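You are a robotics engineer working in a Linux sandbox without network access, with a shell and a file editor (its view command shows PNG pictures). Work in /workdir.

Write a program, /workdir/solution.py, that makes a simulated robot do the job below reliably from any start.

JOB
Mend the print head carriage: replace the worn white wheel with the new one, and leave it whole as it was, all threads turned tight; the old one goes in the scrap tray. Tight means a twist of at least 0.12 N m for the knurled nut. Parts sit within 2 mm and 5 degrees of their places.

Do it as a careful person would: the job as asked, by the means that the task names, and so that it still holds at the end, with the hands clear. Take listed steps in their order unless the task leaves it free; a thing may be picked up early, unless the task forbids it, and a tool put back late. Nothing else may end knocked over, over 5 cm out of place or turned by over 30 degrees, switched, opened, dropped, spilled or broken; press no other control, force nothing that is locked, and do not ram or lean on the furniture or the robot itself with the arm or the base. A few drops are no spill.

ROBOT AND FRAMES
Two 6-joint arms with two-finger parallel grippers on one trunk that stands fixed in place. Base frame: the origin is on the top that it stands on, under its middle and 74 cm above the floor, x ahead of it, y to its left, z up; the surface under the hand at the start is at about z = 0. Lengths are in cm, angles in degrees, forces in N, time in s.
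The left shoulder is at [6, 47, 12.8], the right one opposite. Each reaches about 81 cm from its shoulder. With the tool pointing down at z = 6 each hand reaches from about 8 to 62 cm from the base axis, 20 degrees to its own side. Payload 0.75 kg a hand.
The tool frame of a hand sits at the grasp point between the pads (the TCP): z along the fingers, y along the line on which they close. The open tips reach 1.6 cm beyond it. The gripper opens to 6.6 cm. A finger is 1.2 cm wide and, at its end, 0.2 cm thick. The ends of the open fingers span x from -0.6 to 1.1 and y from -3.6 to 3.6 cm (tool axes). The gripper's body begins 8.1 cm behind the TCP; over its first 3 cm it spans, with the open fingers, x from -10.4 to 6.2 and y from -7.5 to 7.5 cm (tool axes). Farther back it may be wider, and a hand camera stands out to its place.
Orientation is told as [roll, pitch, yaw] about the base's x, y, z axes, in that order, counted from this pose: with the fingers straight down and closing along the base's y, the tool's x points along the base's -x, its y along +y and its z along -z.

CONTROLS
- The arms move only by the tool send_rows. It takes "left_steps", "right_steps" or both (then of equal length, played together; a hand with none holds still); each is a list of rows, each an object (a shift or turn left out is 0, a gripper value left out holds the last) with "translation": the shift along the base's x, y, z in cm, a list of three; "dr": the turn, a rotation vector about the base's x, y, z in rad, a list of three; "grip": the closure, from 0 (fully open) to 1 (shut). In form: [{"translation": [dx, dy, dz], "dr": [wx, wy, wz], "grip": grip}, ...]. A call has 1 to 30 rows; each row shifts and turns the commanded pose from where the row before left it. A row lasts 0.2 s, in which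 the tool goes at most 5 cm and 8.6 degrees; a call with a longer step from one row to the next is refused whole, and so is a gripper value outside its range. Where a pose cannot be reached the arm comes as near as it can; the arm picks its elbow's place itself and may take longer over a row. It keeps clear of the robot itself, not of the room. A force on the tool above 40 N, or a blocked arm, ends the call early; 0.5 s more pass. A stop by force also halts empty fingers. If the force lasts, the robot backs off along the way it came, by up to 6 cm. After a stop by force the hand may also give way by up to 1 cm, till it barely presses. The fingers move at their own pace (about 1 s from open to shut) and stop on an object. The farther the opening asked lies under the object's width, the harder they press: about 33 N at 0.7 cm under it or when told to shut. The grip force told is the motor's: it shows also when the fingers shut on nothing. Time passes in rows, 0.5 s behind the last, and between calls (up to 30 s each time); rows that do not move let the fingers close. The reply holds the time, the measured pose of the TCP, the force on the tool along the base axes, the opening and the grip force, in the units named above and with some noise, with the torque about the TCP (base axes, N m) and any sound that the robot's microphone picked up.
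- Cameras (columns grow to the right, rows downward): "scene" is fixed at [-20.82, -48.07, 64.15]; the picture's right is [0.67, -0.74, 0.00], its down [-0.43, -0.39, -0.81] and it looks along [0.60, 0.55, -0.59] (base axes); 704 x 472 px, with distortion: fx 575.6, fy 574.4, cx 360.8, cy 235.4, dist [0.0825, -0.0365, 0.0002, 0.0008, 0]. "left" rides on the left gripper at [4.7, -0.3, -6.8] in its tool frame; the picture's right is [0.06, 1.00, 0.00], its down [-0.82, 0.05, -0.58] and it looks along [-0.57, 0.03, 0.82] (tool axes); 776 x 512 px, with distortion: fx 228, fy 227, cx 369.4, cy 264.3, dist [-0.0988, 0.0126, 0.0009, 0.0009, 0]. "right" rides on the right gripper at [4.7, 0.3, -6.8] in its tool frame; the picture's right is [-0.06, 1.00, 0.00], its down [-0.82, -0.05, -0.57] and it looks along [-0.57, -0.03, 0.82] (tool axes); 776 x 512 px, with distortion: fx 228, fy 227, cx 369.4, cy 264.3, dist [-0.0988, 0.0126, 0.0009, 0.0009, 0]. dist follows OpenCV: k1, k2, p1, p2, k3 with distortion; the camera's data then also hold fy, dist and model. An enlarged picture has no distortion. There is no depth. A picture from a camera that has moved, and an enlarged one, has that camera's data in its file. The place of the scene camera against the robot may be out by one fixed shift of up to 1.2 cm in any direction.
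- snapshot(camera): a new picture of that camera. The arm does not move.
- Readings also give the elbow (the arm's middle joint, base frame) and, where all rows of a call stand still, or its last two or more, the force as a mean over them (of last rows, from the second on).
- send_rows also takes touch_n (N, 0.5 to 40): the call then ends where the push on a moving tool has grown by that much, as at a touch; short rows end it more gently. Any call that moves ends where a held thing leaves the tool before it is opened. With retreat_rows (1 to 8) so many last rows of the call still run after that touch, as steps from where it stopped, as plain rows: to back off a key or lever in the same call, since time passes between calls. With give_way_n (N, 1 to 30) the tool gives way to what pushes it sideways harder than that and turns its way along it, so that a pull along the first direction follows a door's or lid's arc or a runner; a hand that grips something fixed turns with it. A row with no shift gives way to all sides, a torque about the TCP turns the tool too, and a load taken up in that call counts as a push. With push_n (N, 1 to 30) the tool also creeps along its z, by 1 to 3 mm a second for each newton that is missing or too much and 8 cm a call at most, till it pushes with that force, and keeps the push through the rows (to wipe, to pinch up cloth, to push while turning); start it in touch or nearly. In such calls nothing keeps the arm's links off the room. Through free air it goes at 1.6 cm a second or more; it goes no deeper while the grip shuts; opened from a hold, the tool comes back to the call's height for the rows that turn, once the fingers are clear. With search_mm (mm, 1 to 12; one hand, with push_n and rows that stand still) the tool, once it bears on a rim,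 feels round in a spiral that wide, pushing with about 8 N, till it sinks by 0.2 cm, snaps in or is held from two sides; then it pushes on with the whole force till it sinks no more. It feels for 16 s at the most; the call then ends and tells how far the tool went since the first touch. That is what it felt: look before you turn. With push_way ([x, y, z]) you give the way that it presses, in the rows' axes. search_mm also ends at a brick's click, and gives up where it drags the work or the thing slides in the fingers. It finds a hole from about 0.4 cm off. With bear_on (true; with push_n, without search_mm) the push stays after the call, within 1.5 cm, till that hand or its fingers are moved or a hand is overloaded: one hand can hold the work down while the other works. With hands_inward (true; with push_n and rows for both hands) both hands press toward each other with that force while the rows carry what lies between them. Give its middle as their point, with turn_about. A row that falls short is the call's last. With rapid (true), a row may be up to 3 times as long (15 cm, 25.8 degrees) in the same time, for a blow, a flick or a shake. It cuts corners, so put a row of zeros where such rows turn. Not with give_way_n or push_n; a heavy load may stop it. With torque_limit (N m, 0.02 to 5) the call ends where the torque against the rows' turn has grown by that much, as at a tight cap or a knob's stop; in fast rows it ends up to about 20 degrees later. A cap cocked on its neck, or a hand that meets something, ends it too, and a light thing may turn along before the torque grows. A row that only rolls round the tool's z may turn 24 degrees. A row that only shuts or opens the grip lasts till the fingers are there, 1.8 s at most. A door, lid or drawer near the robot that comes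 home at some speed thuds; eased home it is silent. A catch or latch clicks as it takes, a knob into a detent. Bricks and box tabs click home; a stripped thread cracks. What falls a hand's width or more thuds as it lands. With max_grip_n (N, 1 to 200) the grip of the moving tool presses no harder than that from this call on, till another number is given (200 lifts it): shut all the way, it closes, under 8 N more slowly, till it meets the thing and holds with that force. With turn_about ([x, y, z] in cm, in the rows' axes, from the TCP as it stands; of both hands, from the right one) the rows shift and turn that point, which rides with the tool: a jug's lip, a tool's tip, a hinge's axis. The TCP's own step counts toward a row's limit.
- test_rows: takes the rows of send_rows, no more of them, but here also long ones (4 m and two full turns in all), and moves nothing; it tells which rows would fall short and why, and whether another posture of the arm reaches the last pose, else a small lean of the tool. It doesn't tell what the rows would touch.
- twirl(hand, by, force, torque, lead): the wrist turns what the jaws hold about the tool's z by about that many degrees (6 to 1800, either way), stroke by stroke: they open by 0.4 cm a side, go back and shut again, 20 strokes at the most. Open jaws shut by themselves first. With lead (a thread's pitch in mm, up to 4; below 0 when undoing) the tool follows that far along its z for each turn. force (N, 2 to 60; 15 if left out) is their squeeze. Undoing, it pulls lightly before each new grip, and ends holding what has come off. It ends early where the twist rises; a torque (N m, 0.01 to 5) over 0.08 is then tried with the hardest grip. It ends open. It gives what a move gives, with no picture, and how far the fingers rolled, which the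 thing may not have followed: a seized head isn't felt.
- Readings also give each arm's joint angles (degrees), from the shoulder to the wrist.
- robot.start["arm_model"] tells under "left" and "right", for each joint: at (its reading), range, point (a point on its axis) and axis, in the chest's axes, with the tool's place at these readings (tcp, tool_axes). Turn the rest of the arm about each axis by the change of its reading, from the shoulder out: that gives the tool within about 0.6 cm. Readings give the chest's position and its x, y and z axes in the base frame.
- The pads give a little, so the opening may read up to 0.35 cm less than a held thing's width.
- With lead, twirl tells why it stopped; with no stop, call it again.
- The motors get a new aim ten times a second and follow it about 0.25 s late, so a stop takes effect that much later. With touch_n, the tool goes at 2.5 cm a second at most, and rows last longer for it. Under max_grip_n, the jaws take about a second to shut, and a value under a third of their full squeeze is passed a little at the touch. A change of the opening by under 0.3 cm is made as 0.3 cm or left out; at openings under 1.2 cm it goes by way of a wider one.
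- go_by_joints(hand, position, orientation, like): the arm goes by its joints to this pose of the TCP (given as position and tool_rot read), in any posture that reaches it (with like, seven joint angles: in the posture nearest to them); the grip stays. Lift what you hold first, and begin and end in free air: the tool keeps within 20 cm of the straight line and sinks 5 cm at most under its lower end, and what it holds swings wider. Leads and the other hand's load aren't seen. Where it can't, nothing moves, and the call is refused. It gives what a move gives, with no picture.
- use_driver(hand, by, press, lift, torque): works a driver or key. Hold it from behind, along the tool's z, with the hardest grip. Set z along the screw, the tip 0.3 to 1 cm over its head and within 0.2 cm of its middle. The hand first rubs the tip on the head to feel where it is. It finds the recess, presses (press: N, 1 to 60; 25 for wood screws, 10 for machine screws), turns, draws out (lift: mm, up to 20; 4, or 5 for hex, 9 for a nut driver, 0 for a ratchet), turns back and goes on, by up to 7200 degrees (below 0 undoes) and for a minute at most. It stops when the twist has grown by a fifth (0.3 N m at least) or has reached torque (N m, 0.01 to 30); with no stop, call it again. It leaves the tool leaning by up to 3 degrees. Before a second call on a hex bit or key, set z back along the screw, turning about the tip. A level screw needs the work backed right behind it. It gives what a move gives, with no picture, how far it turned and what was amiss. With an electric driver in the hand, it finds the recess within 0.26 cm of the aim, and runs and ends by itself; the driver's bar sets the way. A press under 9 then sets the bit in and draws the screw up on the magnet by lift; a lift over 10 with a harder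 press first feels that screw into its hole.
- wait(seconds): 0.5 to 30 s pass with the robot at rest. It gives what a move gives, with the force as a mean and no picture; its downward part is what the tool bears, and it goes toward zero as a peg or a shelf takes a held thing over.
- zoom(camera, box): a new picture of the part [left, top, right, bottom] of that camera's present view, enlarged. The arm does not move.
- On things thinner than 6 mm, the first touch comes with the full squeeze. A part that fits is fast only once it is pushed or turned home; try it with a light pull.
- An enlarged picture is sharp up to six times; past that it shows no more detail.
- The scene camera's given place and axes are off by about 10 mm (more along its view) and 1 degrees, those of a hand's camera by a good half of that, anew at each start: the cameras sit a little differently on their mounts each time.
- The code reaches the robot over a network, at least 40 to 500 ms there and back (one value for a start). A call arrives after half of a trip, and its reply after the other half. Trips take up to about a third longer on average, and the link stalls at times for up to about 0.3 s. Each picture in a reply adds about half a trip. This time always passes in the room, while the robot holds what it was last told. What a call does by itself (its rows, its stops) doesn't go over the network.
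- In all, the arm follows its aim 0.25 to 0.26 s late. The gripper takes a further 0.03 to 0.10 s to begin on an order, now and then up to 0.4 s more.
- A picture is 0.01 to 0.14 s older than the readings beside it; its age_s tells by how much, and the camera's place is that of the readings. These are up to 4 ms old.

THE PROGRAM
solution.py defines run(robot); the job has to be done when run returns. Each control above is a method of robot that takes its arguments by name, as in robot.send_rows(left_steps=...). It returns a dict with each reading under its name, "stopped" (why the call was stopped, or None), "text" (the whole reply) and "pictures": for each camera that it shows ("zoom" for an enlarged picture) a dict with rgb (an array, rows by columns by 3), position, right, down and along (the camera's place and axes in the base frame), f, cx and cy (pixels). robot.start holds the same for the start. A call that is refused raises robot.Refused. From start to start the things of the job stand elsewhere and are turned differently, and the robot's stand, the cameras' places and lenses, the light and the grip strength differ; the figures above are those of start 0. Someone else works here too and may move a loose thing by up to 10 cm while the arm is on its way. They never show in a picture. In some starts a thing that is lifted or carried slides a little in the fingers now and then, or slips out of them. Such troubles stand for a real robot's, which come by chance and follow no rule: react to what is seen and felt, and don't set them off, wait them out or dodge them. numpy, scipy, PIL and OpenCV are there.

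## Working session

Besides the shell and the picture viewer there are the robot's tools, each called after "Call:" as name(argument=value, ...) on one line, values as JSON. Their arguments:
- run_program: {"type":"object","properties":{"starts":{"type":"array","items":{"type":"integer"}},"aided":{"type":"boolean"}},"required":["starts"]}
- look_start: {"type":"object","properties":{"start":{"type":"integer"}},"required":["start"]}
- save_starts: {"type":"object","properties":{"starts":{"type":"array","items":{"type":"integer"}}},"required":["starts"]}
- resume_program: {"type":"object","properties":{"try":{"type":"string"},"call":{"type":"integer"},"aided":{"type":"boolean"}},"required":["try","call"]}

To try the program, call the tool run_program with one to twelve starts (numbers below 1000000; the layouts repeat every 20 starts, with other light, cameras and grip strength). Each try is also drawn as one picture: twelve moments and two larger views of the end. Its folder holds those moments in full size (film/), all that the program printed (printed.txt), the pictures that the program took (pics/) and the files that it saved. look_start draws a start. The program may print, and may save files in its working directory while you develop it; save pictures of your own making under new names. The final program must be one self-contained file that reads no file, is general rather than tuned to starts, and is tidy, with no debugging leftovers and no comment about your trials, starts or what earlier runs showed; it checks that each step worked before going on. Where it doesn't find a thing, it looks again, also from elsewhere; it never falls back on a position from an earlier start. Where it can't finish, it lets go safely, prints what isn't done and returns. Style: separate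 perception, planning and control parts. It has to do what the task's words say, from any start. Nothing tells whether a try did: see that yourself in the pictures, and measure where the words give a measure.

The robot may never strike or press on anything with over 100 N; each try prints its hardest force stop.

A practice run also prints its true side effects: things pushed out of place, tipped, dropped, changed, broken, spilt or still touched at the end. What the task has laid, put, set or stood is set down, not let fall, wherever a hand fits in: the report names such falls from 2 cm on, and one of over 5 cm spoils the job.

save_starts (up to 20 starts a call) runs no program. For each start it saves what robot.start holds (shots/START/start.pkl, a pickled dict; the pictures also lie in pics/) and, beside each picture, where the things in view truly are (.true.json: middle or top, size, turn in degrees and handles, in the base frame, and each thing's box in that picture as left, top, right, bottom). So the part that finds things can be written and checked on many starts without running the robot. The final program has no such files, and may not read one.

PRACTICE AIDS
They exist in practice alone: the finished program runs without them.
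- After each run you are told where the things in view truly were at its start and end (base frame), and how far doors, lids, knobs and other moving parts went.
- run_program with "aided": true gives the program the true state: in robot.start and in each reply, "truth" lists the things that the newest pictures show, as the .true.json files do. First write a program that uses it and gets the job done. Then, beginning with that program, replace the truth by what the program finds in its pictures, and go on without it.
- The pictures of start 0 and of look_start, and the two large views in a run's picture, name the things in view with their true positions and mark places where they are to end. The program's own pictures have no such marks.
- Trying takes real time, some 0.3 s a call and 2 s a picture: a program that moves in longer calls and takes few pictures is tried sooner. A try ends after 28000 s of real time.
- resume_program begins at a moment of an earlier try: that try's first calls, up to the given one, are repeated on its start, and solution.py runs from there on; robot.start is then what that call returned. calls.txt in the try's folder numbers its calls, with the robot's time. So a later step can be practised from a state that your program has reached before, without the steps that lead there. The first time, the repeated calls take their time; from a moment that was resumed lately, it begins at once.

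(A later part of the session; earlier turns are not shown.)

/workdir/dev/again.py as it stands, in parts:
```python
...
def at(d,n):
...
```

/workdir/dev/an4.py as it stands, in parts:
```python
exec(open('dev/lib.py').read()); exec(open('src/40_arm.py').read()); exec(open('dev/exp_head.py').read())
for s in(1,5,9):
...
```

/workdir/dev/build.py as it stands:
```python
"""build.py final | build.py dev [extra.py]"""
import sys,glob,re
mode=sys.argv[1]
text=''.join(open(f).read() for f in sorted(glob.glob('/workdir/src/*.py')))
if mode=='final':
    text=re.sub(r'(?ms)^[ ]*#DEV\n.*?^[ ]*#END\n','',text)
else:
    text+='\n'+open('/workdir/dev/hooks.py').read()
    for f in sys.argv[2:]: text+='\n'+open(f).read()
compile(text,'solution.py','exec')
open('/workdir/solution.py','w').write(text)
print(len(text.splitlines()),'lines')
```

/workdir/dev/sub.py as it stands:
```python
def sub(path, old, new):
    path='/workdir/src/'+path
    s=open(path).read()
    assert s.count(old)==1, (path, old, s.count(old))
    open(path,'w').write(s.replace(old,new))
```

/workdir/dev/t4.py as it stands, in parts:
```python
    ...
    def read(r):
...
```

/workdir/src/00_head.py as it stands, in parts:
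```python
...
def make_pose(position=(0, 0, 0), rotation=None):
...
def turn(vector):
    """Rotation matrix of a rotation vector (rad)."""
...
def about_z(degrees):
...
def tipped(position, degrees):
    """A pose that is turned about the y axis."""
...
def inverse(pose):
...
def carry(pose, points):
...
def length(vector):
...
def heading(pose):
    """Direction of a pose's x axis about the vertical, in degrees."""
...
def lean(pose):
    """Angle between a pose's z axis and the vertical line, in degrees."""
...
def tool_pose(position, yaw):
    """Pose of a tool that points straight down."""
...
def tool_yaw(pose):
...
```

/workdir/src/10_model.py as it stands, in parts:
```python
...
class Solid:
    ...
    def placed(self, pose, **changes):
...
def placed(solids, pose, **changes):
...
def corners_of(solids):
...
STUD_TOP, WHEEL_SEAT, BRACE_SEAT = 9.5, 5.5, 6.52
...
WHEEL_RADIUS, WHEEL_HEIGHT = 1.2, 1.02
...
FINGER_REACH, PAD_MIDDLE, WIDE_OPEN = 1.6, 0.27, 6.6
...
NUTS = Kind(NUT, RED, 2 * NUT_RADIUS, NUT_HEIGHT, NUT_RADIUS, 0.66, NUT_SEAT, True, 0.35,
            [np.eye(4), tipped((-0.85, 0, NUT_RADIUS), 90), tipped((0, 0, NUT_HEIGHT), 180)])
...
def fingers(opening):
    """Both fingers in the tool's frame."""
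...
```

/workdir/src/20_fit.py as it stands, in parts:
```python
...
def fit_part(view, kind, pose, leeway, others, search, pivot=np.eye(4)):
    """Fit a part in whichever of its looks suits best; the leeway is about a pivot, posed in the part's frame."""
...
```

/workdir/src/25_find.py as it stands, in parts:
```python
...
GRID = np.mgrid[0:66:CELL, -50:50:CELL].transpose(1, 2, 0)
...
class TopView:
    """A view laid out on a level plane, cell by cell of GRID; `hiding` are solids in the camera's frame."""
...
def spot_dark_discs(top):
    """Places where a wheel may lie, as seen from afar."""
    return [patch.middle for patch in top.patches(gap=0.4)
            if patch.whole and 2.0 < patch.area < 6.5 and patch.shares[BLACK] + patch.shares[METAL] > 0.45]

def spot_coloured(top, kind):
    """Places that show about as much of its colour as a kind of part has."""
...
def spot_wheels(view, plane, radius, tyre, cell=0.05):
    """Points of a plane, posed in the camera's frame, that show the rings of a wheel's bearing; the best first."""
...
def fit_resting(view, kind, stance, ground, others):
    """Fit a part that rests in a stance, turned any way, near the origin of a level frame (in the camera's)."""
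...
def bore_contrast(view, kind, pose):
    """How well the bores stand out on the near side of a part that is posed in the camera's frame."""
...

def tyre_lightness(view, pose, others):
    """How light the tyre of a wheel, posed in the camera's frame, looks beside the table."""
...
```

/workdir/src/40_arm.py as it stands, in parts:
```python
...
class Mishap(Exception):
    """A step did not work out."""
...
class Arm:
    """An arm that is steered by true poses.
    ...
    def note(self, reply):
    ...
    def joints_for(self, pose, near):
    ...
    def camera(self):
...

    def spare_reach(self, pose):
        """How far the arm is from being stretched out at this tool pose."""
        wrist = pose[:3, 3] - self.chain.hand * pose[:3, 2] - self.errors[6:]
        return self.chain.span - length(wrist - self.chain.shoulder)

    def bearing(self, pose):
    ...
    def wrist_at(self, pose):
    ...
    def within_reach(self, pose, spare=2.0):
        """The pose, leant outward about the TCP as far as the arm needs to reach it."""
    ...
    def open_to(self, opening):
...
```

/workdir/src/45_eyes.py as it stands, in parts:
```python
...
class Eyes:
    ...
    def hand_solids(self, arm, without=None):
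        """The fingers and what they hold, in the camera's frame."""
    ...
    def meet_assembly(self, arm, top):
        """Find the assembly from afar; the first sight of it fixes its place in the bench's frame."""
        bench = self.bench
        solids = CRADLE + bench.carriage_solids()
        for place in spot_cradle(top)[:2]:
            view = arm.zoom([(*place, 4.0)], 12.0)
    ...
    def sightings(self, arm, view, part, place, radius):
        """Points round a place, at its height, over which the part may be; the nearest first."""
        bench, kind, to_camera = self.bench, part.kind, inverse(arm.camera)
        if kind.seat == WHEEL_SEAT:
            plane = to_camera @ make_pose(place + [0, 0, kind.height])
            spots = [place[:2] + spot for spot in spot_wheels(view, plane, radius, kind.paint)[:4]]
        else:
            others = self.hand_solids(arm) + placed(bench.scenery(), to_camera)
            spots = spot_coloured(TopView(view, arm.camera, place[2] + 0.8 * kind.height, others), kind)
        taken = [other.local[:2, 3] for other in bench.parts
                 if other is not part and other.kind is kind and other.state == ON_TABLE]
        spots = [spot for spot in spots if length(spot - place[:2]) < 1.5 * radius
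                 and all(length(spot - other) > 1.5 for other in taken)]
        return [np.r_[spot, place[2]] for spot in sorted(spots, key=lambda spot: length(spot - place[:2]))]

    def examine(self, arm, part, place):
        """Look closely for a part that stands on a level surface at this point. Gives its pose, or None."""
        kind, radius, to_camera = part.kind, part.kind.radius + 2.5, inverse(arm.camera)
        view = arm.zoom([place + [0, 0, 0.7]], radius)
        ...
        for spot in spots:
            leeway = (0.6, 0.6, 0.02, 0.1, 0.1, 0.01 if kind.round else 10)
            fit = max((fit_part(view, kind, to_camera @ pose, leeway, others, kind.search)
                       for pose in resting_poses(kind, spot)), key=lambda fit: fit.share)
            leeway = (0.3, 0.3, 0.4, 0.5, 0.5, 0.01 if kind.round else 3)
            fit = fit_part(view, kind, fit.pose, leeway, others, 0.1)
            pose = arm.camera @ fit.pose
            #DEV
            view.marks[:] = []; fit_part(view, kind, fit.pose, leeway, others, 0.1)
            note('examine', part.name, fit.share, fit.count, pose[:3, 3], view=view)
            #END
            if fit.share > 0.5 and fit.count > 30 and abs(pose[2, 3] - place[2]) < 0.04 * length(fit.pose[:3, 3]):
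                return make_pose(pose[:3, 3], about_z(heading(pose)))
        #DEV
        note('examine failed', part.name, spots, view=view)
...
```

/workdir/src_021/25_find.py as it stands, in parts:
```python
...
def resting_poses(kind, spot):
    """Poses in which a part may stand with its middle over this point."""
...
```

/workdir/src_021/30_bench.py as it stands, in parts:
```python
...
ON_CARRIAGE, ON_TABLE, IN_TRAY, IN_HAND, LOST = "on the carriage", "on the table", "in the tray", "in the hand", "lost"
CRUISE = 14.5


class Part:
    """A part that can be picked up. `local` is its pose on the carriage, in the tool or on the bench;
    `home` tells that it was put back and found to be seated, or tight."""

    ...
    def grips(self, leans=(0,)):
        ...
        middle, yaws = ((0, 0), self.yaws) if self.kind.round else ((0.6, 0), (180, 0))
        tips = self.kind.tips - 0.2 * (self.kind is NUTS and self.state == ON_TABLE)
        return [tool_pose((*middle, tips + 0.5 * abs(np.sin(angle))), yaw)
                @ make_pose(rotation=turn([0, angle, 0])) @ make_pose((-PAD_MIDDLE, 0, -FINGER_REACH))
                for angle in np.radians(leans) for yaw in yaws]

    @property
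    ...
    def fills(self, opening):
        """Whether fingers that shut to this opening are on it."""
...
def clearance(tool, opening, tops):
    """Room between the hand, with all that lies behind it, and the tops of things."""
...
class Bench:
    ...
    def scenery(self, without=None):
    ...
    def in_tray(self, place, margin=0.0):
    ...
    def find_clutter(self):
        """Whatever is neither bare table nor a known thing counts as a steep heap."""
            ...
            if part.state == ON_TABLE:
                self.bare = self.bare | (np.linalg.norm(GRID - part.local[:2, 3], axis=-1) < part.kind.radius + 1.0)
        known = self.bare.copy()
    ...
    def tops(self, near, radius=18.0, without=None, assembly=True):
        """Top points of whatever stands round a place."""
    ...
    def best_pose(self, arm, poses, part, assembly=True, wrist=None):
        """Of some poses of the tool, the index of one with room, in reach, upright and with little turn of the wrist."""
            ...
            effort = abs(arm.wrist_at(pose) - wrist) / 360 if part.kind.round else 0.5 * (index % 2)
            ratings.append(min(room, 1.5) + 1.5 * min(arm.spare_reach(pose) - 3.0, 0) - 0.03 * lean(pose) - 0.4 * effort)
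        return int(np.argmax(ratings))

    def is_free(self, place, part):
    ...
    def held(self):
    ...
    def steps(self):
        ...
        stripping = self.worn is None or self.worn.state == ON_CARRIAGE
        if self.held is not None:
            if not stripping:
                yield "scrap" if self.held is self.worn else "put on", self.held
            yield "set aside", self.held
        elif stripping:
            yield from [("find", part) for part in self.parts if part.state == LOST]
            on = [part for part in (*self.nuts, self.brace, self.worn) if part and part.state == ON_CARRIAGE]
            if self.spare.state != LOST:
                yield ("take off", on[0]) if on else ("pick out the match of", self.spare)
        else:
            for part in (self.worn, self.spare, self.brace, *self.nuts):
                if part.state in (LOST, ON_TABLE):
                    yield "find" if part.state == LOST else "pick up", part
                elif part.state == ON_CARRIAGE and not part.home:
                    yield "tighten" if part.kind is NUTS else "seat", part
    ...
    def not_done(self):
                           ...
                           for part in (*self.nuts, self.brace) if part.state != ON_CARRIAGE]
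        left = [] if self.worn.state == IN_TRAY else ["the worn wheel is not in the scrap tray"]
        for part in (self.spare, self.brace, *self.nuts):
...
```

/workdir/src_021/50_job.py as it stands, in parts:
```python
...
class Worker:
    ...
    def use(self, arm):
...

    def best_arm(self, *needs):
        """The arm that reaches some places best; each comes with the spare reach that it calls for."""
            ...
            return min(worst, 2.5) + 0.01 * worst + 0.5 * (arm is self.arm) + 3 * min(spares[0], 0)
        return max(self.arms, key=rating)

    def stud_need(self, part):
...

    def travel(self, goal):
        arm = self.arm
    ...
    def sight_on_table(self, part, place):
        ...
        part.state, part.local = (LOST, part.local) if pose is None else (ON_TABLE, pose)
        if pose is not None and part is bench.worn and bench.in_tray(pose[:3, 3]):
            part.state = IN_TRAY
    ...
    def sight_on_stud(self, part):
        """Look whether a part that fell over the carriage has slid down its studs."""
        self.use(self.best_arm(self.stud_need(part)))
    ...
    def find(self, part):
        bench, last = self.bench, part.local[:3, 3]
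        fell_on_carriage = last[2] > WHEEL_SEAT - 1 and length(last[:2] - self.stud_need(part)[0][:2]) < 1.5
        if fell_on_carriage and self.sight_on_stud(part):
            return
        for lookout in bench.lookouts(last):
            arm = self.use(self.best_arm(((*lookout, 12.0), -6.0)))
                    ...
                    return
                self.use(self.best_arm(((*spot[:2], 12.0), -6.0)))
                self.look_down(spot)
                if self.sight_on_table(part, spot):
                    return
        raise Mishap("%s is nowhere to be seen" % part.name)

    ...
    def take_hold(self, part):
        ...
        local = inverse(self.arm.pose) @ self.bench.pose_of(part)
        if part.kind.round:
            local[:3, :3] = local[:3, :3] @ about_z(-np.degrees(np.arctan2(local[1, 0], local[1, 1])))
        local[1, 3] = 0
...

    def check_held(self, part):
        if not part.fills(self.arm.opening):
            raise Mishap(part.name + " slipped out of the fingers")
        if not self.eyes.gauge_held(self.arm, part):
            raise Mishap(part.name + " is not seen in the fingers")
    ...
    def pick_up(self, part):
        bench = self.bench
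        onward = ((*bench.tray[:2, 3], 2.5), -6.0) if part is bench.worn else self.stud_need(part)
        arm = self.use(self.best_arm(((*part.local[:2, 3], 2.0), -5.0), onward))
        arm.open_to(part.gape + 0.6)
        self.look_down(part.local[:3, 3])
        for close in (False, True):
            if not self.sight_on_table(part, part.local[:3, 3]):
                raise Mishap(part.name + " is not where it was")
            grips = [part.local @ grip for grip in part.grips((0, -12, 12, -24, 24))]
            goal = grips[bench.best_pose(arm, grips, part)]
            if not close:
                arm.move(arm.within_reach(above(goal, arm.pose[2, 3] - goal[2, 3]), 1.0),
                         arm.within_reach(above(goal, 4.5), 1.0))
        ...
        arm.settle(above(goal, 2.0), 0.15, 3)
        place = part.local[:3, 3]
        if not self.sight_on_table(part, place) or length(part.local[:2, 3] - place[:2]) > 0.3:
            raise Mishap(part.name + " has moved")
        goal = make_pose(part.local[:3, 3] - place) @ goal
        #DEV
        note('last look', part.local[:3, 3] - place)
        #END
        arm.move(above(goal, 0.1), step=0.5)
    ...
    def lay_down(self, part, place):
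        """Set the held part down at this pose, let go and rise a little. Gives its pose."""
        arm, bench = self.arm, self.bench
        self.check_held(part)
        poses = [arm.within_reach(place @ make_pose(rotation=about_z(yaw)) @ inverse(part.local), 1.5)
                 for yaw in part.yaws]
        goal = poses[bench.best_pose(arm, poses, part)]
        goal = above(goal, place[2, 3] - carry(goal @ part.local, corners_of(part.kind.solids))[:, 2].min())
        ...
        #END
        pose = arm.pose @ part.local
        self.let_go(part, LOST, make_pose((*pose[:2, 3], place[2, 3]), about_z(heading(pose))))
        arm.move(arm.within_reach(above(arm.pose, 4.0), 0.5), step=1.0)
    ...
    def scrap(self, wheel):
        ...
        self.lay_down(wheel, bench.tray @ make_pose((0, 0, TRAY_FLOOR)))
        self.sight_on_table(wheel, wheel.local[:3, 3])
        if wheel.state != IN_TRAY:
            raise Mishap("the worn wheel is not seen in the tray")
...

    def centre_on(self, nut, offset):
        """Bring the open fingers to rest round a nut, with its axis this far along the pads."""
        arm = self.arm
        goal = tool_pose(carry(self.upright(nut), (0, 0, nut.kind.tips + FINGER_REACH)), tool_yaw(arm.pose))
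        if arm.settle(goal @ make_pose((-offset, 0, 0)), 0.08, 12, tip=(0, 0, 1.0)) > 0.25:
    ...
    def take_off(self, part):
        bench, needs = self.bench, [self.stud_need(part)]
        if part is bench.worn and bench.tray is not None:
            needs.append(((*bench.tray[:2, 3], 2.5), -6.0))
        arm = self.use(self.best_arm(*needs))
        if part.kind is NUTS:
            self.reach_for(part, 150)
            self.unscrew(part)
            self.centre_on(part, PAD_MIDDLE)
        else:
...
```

```bash
cd /workdir; cat > /tmp/e.py <<'E'
exec(open('/workdir/dev/sub.py').read())
F='25_find.py'
sub(F,'''def tyre_lightness(''','''def fit_any_stance(view, kind, ground, others):
    """The stance that suits a resting part best, and its fit. The bores tell which end of it is up."""
    fits = [fit_resting(view, kind, stance, ground, others) for stance in kind.stances]
    ratings = [fit.share - 0.1 * (index > 0) for index, fit in enumerate(fits)]
    if kind.seat != WHEEL_SEAT:
        upright, overturned = (bore_contrast(view, kind, fit.pose) for fit in (fits[0], fits[-1]))
        ratings[-1] += 0.3 if overturned > 1.15 * upright + 3 else -1.0
    best = int(np.argmax(ratings))
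    return kind.stances[best], fits[best]


def tyre_lightness(''')
sub(F,"if patch.whole and 2.0 < patch.area < 6.5","if patch.whole and 1.7 < patch.area < 6.5")
Y='45_eyes.py'
sub(Y,'''        if kind.seat == WHEEL_SEAT:
            plane = to_camera @ make_pose(place + [0, 0, kind.height])
            spots = [place[:2] + spot for spot in spot_wheels(view, plane, radius, kind.paint)[:4]]
        else:
            others = self.hand_solids(arm) + placed(bench.scenery(), to_camera)
            spots = spot_coloured(TopView(view, arm.camera, place[2] + 0.8 * kind.height, others), kind)
        taken = [other.local[:2, 3] for other in bench.parts
                 if other is not part and other.kind is kind and other.state == ON_TABLE]
''','''        others = self.hand_solids(arm) + placed(bench.scenery(), to_camera)
        top = TopView(view, arm.camera, place[2] + 0.8 * kind.height, others)
        if kind.seat == WHEEL_SEAT:
            plane = to_camera @ make_pose(place + [0, 0, kind.height])
            spots = [place[:2] + spot for spot in spot_wheels(view, plane, radius, kind.paint)[:4]]
            spots += [spot for spot in spot_dark_discs(top) if all(length(spot - other) > 1.5 for other in spots)]
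        else:
            spots = spot_coloured(top, kind)
        taken = [other.middle[:2] for other in bench.parts
                 if other is not part and other.kind.seat == kind.seat and other.state in (ON_TABLE, IN_TRAY)]
''')
sub(Y,'''that stands on a level surface at''','''that rests on a level surface at''')
sub(Y,'''            leeway = (0.6, 0.6, 0.02, 0.1, 0.1, 0.01 if kind.round else 10)
            fit = max((fit_part(view, kind, to_camera @ pose, leeway, others, kind.search)
                       for pose in resting_poses(kind, spot)), key=lambda fit: fit.share)
            leeway = (0.3, 0.3, 0.4, 0.5, 0.5, 0.01 if kind.round else 3)
            fit = fit_part(view, kind, fit.pose, leeway, others, 0.1)
            pose = arm.camera @ fit.pose
            #DEV
            view.marks[:] = []; fit_part(view, kind, fit.pose, leeway, others, 0.1)
            note('examine', part.name, fit.share, fit.count, pose[:3, 3], view=view)
            #END
            if fit.share > 0.5 and fit.count > 30 and abs(pose[2, 3] - place[2]) < 0.04 * length(fit.pose[:3, 3]):
                return make_pose(pose[:3, 3], about_z(heading(pose)))
''','''            stance, fit = fit_any_stance(view, kind, to_camera @ make_pose(spot), others)
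            ground = arm.camera @ fit.pose @ inverse(stance)
            #DEV
            view.marks[:] = []; fit_part(view, kind, fit.pose, [0.01] * 6, others, 0.1)
            note('examine', part.name, fit.share, fit.count, ground[:3, 3], 'up', stance[2, 2], view=view)
            #END
            if fit.share > 0.5 and fit.count > 30 and abs(ground[2, 3] - place[2]) < 0.04 * length(fit.pose[:3, 3]):
                return make_pose(ground[:3, 3], about_z(heading(ground))) @ stance
''')
B='30_bench.py'
sub(B,'''CRUISE = 14.5
''','''CRUISE = 14.5
NUT_CARRYING_TIPS = 0.31
STEEPEST_LEAN = 37.0
''')
sub(B,'''    `home` tells that it was put back and found to be seated, or tight."""''','''    `home` tells that it was put where it is to end: seated, tight, or set down in the tray."""''')
sub(B,'''        tips = self.kind.tips - 0.2 * (self.kind is NUTS and self.state == ON_TABLE)
        return [tool_pose((*middle, tips + 0.5 * abs(np.sin(angle))), yaw)
                @ make_pose(rotation=turn([0, angle, 0])) @ make_pose((-PAD_MIDDLE, 0, -FINGER_REACH))
                for angle in np.radians(leans) for yaw in yaws]
''','''        tips = NUT_CARRYING_TIPS if self.kind is NUTS and self.state == ON_TABLE else self.kind.tips
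        return [tool_pose((*middle, tips + 0.5 * abs(np.sin(np.radians(angle)))), yaw)
                @ tipped((0, 0, 0), angle) @ make_pose((-PAD_MIDDLE, 0, -FINGER_REACH))
                for angle in leans for yaw in yaws]

    @property
    def middle(self):
        return carry(self.local, (0, 0, self.kind.height / 2))

    @property
    def tilt(self):
        """Its angle from upright, or from the tool's axis while it is held."""
        return float(np.degrees(np.arccos(np.clip(self.local[2, 2] * (-1 if self.state == IN_HAND else 1), -1, 1))))

    @property
    def askew(self):
        return self.tilt > STEEPEST_LEAN + 4

    def table_grips(self):
        """Poses of the tool that take it from the table. If it has fallen over, the tool leans
        toward its top, so that setting it down with the opposite lean turns it toward upright."""
        if not self.askew:
            return [self.local @ grip for grip in self.grips((0, -12, 12, -24, 24))]
        angles = [self.tilt - STEEPEST_LEAN] + [self.tilt + STEEPEST_LEAN] * (self.kind.seat == WHEEL_SEAT)
        grips = [self.local @ tool_pose((0, 0, self.kind.height / 2), yaw) @ tipped((0, 0, 0), side * angle)
                 @ make_pose((-PAD_MIDDLE, 0, 0.25 - FINGER_REACH))
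                 for angle in angles for side in (-1, 1) for yaw in self.yaws]
        return [grip for grip in grips if abs(grip[2, 1]) < 0.05 and grip[2, 2] < -0.75]
''')
sub(B,'''            ratings.append(min(room, 1.5) + 1.5 * min(arm.spare_reach(pose) - 3.0, 0) - 0.03 * lean(pose) - 0.4 * effort)
        return int(np.argmax(ratings))
''','''            strain = 1.5 * max(3.0 - arm.spare_reach(pose), 0) + 0.1 * max(25.0 - arm.wrist_bend(pose), 0)
            ratings.append(min(room, 1.5) - strain - 0.03 * lean(pose) - 0.4 * effort)
        return int(np.argmax(ratings))

    def best_grip(self, arm, part):
        """The pose in which an arm best takes a part from the table, and the least of its room and spare reach."""
        grips = part.table_grips()
        grip = grips[self.best_pose(arm, grips, part)]
        room = clearance(grip, part.gape, self.tops(grip[:3, 3], without=part))
        return grip, min(room, arm.spare_reach(grip) - 2.0)

    def is_heaped(self, place):
        """Whether a place lies well inside something unknown."""
        return self.tops(place, 1.5, assembly=False)[:, 2].max(initial=0.0) > 7.0
''')
sub(B,'''        if self.held is not None:
            if not stripping:
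                yield "scrap" if self.held is self.worn else "put on", self.held
            yield "set aside", self.held
        elif stripping:
            yield from [("find", part) for part in self.parts if part.state == LOST]
            on = [part for part in (*self.nuts, self.brace, self.worn) if part and part.state == ON_CARRIAGE]
            if self.spare.state != LOST:
                yield ("take off", on[0]) if on else ("pick out the match of", self.spare)
        else:
            for part in (self.worn, self.spare, self.brace, *self.nuts):
                if part.state in (LOST, ON_TABLE):
                    yield "find" if part.state == LOST else "pick up", part
''','''        lost = [part for part in self.parts if part.state == LOST]
        if self.held is not None:
            if not stripping and not self.held.askew:
                yield "scrap" if self.held is self.worn else "put on", self.held
            yield "set aside", self.held
        elif lost:
            yield "find", lost[0]
        elif stripping:
            on = [part for part in (*self.nuts, self.brace, self.worn) if part and part.state == ON_CARRIAGE]
            yield ("take off", on[0]) if on else ("pick out the match of", self.spare)
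        else:
            for part in (self.worn, self.spare, self.brace, *self.nuts):
                if part.state == ON_TABLE:
                    yield "pick up", part
''')
sub(B,"the worn wheel is not in the scrap tray","the worn wheel has not been laid in the scrap tray")
sub(B,"np.linalg.norm(GRID - part.local[:2, 3], axis=-1)","np.linalg.norm(GRID - part.middle[:2], axis=-1)")
A='40_arm.py'
sub(A,'''    def spare_reach(self, pose):
        """How far the arm is from being stretched out at this tool pose."""
        wrist = pose[:3, 3] - self.chain.hand * pose[:3, 2] - self.errors[6:]
        return self.chain.span - length(wrist - self.chain.shoulder)
''','''    def shoulder_to_wrist(self, pose):
        return pose[:3, 3] - self.chain.hand * pose[:3, 2] - self.errors[6:] - self.chain.shoulder

    def spare_reach(self, pose):
        """How far the arm is from being stretched out at this tool pose."""
        return self.chain.span - length(self.shoulder_to_wrist(pose))

    def wrist_bend(self, pose):
        """Angle between the forearm and the tool at this pose; near zero, two of the wrist's joints line up."""
        way = self.shoulder_to_wrist(pose)
        slope = np.arcsin(way[2] / length(way)) - np.arccos(min(length(way) / self.chain.span, 1.0))
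        forearm = np.r_[np.cos(slope) * way[:2] / length(way[:2]), np.sin(slope)]
        return float(np.degrees(np.arccos(np.clip(forearm @ pose[:3, 2], -1, 1))))
''')
J='50_job.py'
sub(J,'''    def best_arm(self, *needs):''','''    def best_arm(self, *needs, among=None):''')
sub(J,'''        return max(self.arms, key=rating)''','''        return max(among or self.arms, key=rating)''')
sub(J,'''        if pose is not None and part is bench.worn and bench.in_tray(pose[:3, 3]):''','''        if pose is not None and part is bench.worn and part.home and bench.in_tray(part.middle):''')
sub(J,'''        """Look whether a part that fell over the carriage has slid down its studs."""''','''        """Look whether a part that fell has slid down its studs."""''')
sub(J,'''        bench, last = self.bench, part.local[:3, 3]
        fell_on_carriage = last[2] > WHEEL_SEAT - 1 and length(last[:2] - self.stud_need(part)[0][:2]) < 1.5
        if fell_on_carriage and self.sight_on_stud(part):
            return
''','''        bench, last = self.bench, part.middle
        if last[2] > WHEEL_SEAT - 1 and self.sight_on_stud(part):
            return
''')
sub(J,'''                self.use(self.best_arm(((*spot[:2], 12.0), -6.0)))
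                self.look_down(spot)
                if self.sight_on_table(part, spot):
                    return
''','''                if not bench.is_heaped(spot):
                    self.use(self.best_arm(((*spot[:2], 12.0), -6.0)))
                    self.look_down(spot)
                    if self.sight_on_table(part, spot):
                        return
''')
sub(J,'''        if part.kind.round:
            local[:3, :3] =''','''        if part.kind.seat == WHEEL_SEAT and local[2, 2] > 0:
            local = local @ tipped((0, 0, WHEEL_HEIGHT), 180)
        if part.kind.round:
            local[:3, :3] =''')
sub(J,'''        onward = ((*bench.tray[:2, 3], 2.5), -6.0) if part is bench.worn else self.stud_need(part)
        arm = self.use(self.best_arm(((*part.local[:2, 3], 2.0), -5.0), onward))
        arm.open_to(part.gape + 0.6)
        self.look_down(part.local[:3, 3])
        for close in (False, True):
            if not self.sight_on_table(part, part.local[:3, 3]):
                raise Mishap(part.name + " is not where it was")
            grips = [part.local @ grip for grip in part.grips((0, -12, 12, -24, 24))]
            goal = grips[bench.best_pose(arm, grips, part)]
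            if not close:
''','''        margins = {arm: min(bench.best_grip(arm, part)[1], 0.5) for arm in self.arms}
        able = [arm for arm in self.arms if margins[arm] == max(margins.values())]
        arm = self.use(self.best_arm(((*part.middle[:2], 2.0), -5.0), *self.onward_needs(part), among=able))
        arm.open_to(part.gape + 0.6)
        self.look_down(part.middle)
        for close in (False, True):
            if not self.sight_on_table(part, part.middle):
                raise Mishap(part.name + " is not where it was")
            if part.askew and not part.kind.round:
                raise Mishap(part.name + " lies upside down")
            goal, margin = bench.best_grip(arm, part)
            if margin < -1.5:
                raise Mishap("the hand has no room to take " + part.name)
            if not close:
''')
sub(J,'''        place = part.local[:3, 3]
        if not self.sight_on_table(part, place) or length(part.local[:2, 3] - place[:2]) > 0.3:
            raise Mishap(part.name + " has moved")
        goal = make_pose(part.local[:3, 3] - place) @ goal
        #DEV
        note('last look', part.local[:3, 3] - place)
''','''        place, tilt = part.middle, part.tilt
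        if not self.sight_on_table(part, place) or length((part.middle - place)[:2]) > 0.3 or abs(part.tilt - tilt) > 45:
            raise Mishap(part.name + " has moved")
        goal = make_pose(part.middle - place) @ goal
        #DEV
        note('last look', part.middle - place)
''')
sub(J,'''    def travel(self, goal):''','''    def onward_needs(self, part):
        """Where a part is to end, as needs of reach."""
        if part is not self.bench.worn:
            return [self.stud_need(part)]
        return [] if self.bench.tray is None else [((*self.bench.tray[:2, 3], 2.5), -6.0)]

    def travel(self, goal):''')
sub(J,'''        bench, needs = self.bench, [self.stud_need(part)]
        if part is bench.worn and bench.tray is not None:
            needs.append(((*bench.tray[:2, 3], 2.5), -6.0))
        arm = self.use(self.best_arm(*needs))
''','''        bench = self.bench
        arm = self.use(self.best_arm(self.stud_need(part), *self.onward_needs(part)))
''')
sub(J,'''        """Set the held part down at this pose, let go and rise a little. Gives its pose."""
        arm, bench = self.arm, self.bench
        self.check_held(part)
        poses = [arm.within_reach(place @ make_pose(rotation=about_z(yaw)) @ inverse(part.local), 1.5)
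                 for yaw in part.yaws]
''','''        """Set the held part down at this pose, as nearly upright as the hand can lean, let go and rise a little."""
        arm, bench = self.arm, self.bench
        self.check_held(part)
        slant = tipped((0, 0, 0), -np.sign(part.local[0, 2]) * max(part.tilt - STEEPEST_LEAN, 0))
        poses = [arm.within_reach(place @ make_pose(rotation=about_z(yaw)) @ slant @ inverse(part.local), 1.5)
                 for yaw in part.yaws]
''')
sub(J,'''        pose = arm.pose @ part.local
        self.let_go(''','''        self.feel_held(part)
        pose = arm.pose @ part.local
        self.let_go(''')
sub(J,'''    def check_held(self, part):
        if not part.fills(self.arm.opening):
            raise Mishap(part.name + " slipped out of the fingers")
''','''    def feel_held(self, part):
        if not part.fills(self.arm.opening):
            raise Mishap(part.name + " slipped out of the fingers")

    def check_held(self, part):
        self.feel_held(part)
''')
sub(J,'''                if not self.sight_on_table(part, part.local[:3, 3]):
                    raise Mishap(part.name + " does not stand''','''                if not self.sight_on_table(part, part.middle):
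                    raise Mishap(part.name + " does not stand''')
sub(J,'''        self.sight_on_table(wheel, wheel.local[:3, 3])
''','''        wheel.home = True
        self.sight_on_table(wheel, wheel.middle)
''')
sub(J,'''    def centre_on(self, nut, offset):''','''    def centre_on(self, nut, offset, tips=NUTS.tips):''')
sub(J,'''(0, 0, nut.kind.tips + FINGER_REACH)), tool_yaw(arm.pose))''','''(0, 0, tips + FINGER_REACH)), tool_yaw(arm.pose))''')
sub(J,'''            self.centre_on(part, PAD_MIDDLE)''','''            self.centre_on(part, PAD_MIDDLE, NUT_CARRYING_TIPS)''')
E
python3 /tmp/e.py && cat > dev/t35.py <<'E'
exec(open('/workdir/dev/again.py').read())
for d,n,name,pos,rad in [('runs/022_start74',114,'nut 1',(15.8,-11.7),3.5),('runs/022_start56',1123,'nut 3',(17.4,-3.5),3.5),('runs/022_start49',701,'the new wheel',(20.86,-8.63),13),('runs/022_start49',705,'the new wheel',(16,-10),13)]:
    job,arm,view=at(d,n); part=[p for p in job.bench.parts if p.name==name][0]; job.arm=arm
    sp=job.eyes.sightings(arm,view,part,np.r_[pos,0],rad); print('spots',sp)
    if not sp: continue
    tc=inverse(arm.camera); others=job.eyes.hand_solids(arm)+placed(job.bench.scenery(),tc)
    st,f=fit_any_stance(view,part.kind,tc@make_pose(sp[0]),others); g=arm.camera@f.pose@inverse(st); print(f.share,f.count,g[:3,3],st[2,2])
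    part.state,part.local=ON_TABLE,make_pose(g[:3,3],about_z(heading(g)))@st; job.bench.find_clutter()
    print('tilt',part.tilt,len(part.table_grips()))
    for a in job.arms:
        grip,m=job.bench.best_grip(a,part); print(a.side,grip[:3,3],tool_yaw(grip),lean(grip),'margin',m,'bend',a.wrist_bend(grip),a.joints_for(grip,np.r_[a.joints[:5],a.wrist_at(grip)]),'low',carry(grip,corners_of(fingers(3)))[:,2].min())
    local=inverse(grip)@part.local
    if part.kind.seat==WHEEL_SEAT and local[2,2]>0: local=local@tipped((0,0,WHEEL_HEIGHT),180)
    local[:3,:3]=local[:3,:3]@about_z(-np.degrees(np.arctan2(local[1,0],local[1,1]))); part.state,part.local=IN_HAND,local
    slant=tipped((0,0,0),-np.sign(part.local[0,2])*max(part.tilt-STEEPEST_LEAN,0)); tool=slant@inverse(local); print('held tilt',part.tilt,'tool z',tool[:3,2],'part z',slant[:3,2])
E
python3 dev/t35.py
```

```text
spots [array([ 15.85, -11.61,   0.  ])]
0.6201550387596899 80 [ 15.85 -11.6   -0.05] 6.123233995736766e-17
tilt 90.0 2
left [ 16.1  -12.45   1.89] -73.44777484331507 37.000000000000014 margin -13.80526699013069 bend 130.68965007614497 [ 80.64  79.83   1.02  -1.29 134.71  -8.77] low 0.5101966510121754
right [ 15.98 -12.04   2.22] 106.55222515668493 37.000000000000014 margin 0.005218837894188422 bend 25.372611076744228 [  63.63    5.36  137.93   72.22   23.12 -105.67] low 0.43617340316447306
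held tilt 53.0 tool z [-0.6  0.  -0.8] part z [-0.28  0.    0.96]
spots [array([17.03, -3.6 ,  0.  ])]
1.0 47 [17.34 -3.73  0.15] -1.0
tilt 180.0 48
left [16.82 -4.03  2.1 ] 30.000001083771224 37.0 margin -0.4199893445011633 bend 95.91960450620381 [  89.79   54.55   49.48  -31.83   94.58 -121.8 ] low 0.32150646792630555
right [17.49 -4.31  2.1 ] 105.00000108377117 36.99999999999999 margin 0.08740102900923219 bend 26.1766223007115 [ 66.29  16.07 121.29  59.07  25.03 -89.07] low 0.3215064679263051
held tilt 143.0 tool z [-0.6 -0.  -0.8] part z [-0.96 -0.   -0.28]
spots [array([ 20.12, -14.59,   0.  ])]
0.71875 23 [ 20.17 -14.52  -0.02] 6.123233995736766e-17
tilt 90.0 4
left [ 20.46 -14.     2.42] -119.20710015337198 37.000000000000014 margin -2.7447421394469633 bend 52.52750053051265 [67.48 48.8  59.67 36.87 52.79 69.27] low 0.6441493319381055
right [ 19.88 -15.04   2.42] 60.79289984662802 37.000000000000014 margin 0.6712038965830924 bend 2.319282127913892 [ 65.75  -0.98 146.55  50.52  -1.78 -51.02] low 0.6441493319381058
held tilt 52.99999999999999 tool z [-0.6  0.  -0.8] part z [-0.28  0.    0.96]
spots [array([ 20.23, -14.64,   0.  ])]
0.725 29 [ 20.21 -14.53  -0.03] 6.123233995736766e-17
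tilt 90.0 4
left [ 20.5  -14.01   2.41] -119.63272866046071 37.000000000000014 margin -2.7918767897535477 bend 52.97680142229137 [67.38 49.03 59.23 36.93 53.25 69.63] low 0.6301056718684213
right [ 19.91 -15.05   2.41] 60.367271339539286 37.000000000000014 margin 0.6260730318937076 bend 2.6491252220957904 [ 65.89  -0.92 146.51  54.31  -2.05 -54.35] low 0.6301056718684215
held tilt 53.0 tool z [-0.6 -0.  -0.8] part z [-0.28  0.    0.96]
```

```bash
cd /workdir; cat > /tmp/e.py <<'E'
exec(open('/workdir/dev/sub.py').read())
sub('30_bench.py',"        angles = [self.tilt - STEEPEST_LEAN] + [self.tilt + STEEPEST_LEAN] * (self.kind.seat == WHEEL_SEAT)\n","        angles = [70.0, 110.0] if self.kind.seat == WHEEL_SEAT else [self.tilt - STEEPEST_LEAN]\n")
E
python3 /tmp/e.py; cat > dev/x4.py <<'E'
# emulate one slip per run: the fingers open a little for a moment in the middle of a carry
import random
_play=Arm.play; PLAN={}
def play(self,rows):
    part=JOB[0].bench.held
    if not PLAN:
        R=PLAN['r']=random.Random(int(ROBOT[0].start['right_position'][0]*100)+int(ROBOT[0].start['left_position'][1]*1e4)+SALT)
        PLAN['what']=R.choice(CHOICES); note('PLAN',PLAN['what'])
    if part is not None and PLAN['what']==STEP[0] and len(rows)>=5 and PLAN['r'].random()<0.8:
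        PLAN['what']=None; rows=[dict(r) for r in rows]; k=PLAN['r'].randrange(0,len(rows)-3)
        rows[k]['grip']=1-(part.kind.width+0.4)/WIDE_OPEN; rows[k+3]['grip']=1.0
        r=_play(self,rows); note('DROP',part.name,k,len(rows),self.opening,self.reply.get('heard','')); return r
    return _play(self,rows)
Arm.play=play
SALT=0; STEP=['']
CHOICES=['set aside nut 1','set aside nut 2','set aside nut 3','put on nut 1','put on nut 2','put on nut 3','put on the new wheel','put on the new wheel','scrap the worn wheel','put on the brace','set aside the brace']
_checkpoint=checkpoint
def checkpoint(what):
    _checkpoint(what); STEP[0]=what
    t=None
    for c in ROBOT[0].calls[::-1]:
        if c[3].get('truth'): t=c[3]['truth']; break
    if t and PLAN.get('what',1) is None and what.startswith(('pick up','find')):
        t=t if isinstance(t,list) else sum(t.values(),[])
        note('   truth',' '.join('%s%s t%s'%(x['name'][-5:],x['centre'],x['tilt']) for x in t if x['name'] in('wheel','worn white wheel','knurled nut','wheel brace') and (x['centre'][2]<5.5 or x['tilt']>10)))
E
python3 dev/build.py dev dev/x4.py
```

```text
2062 lines
```

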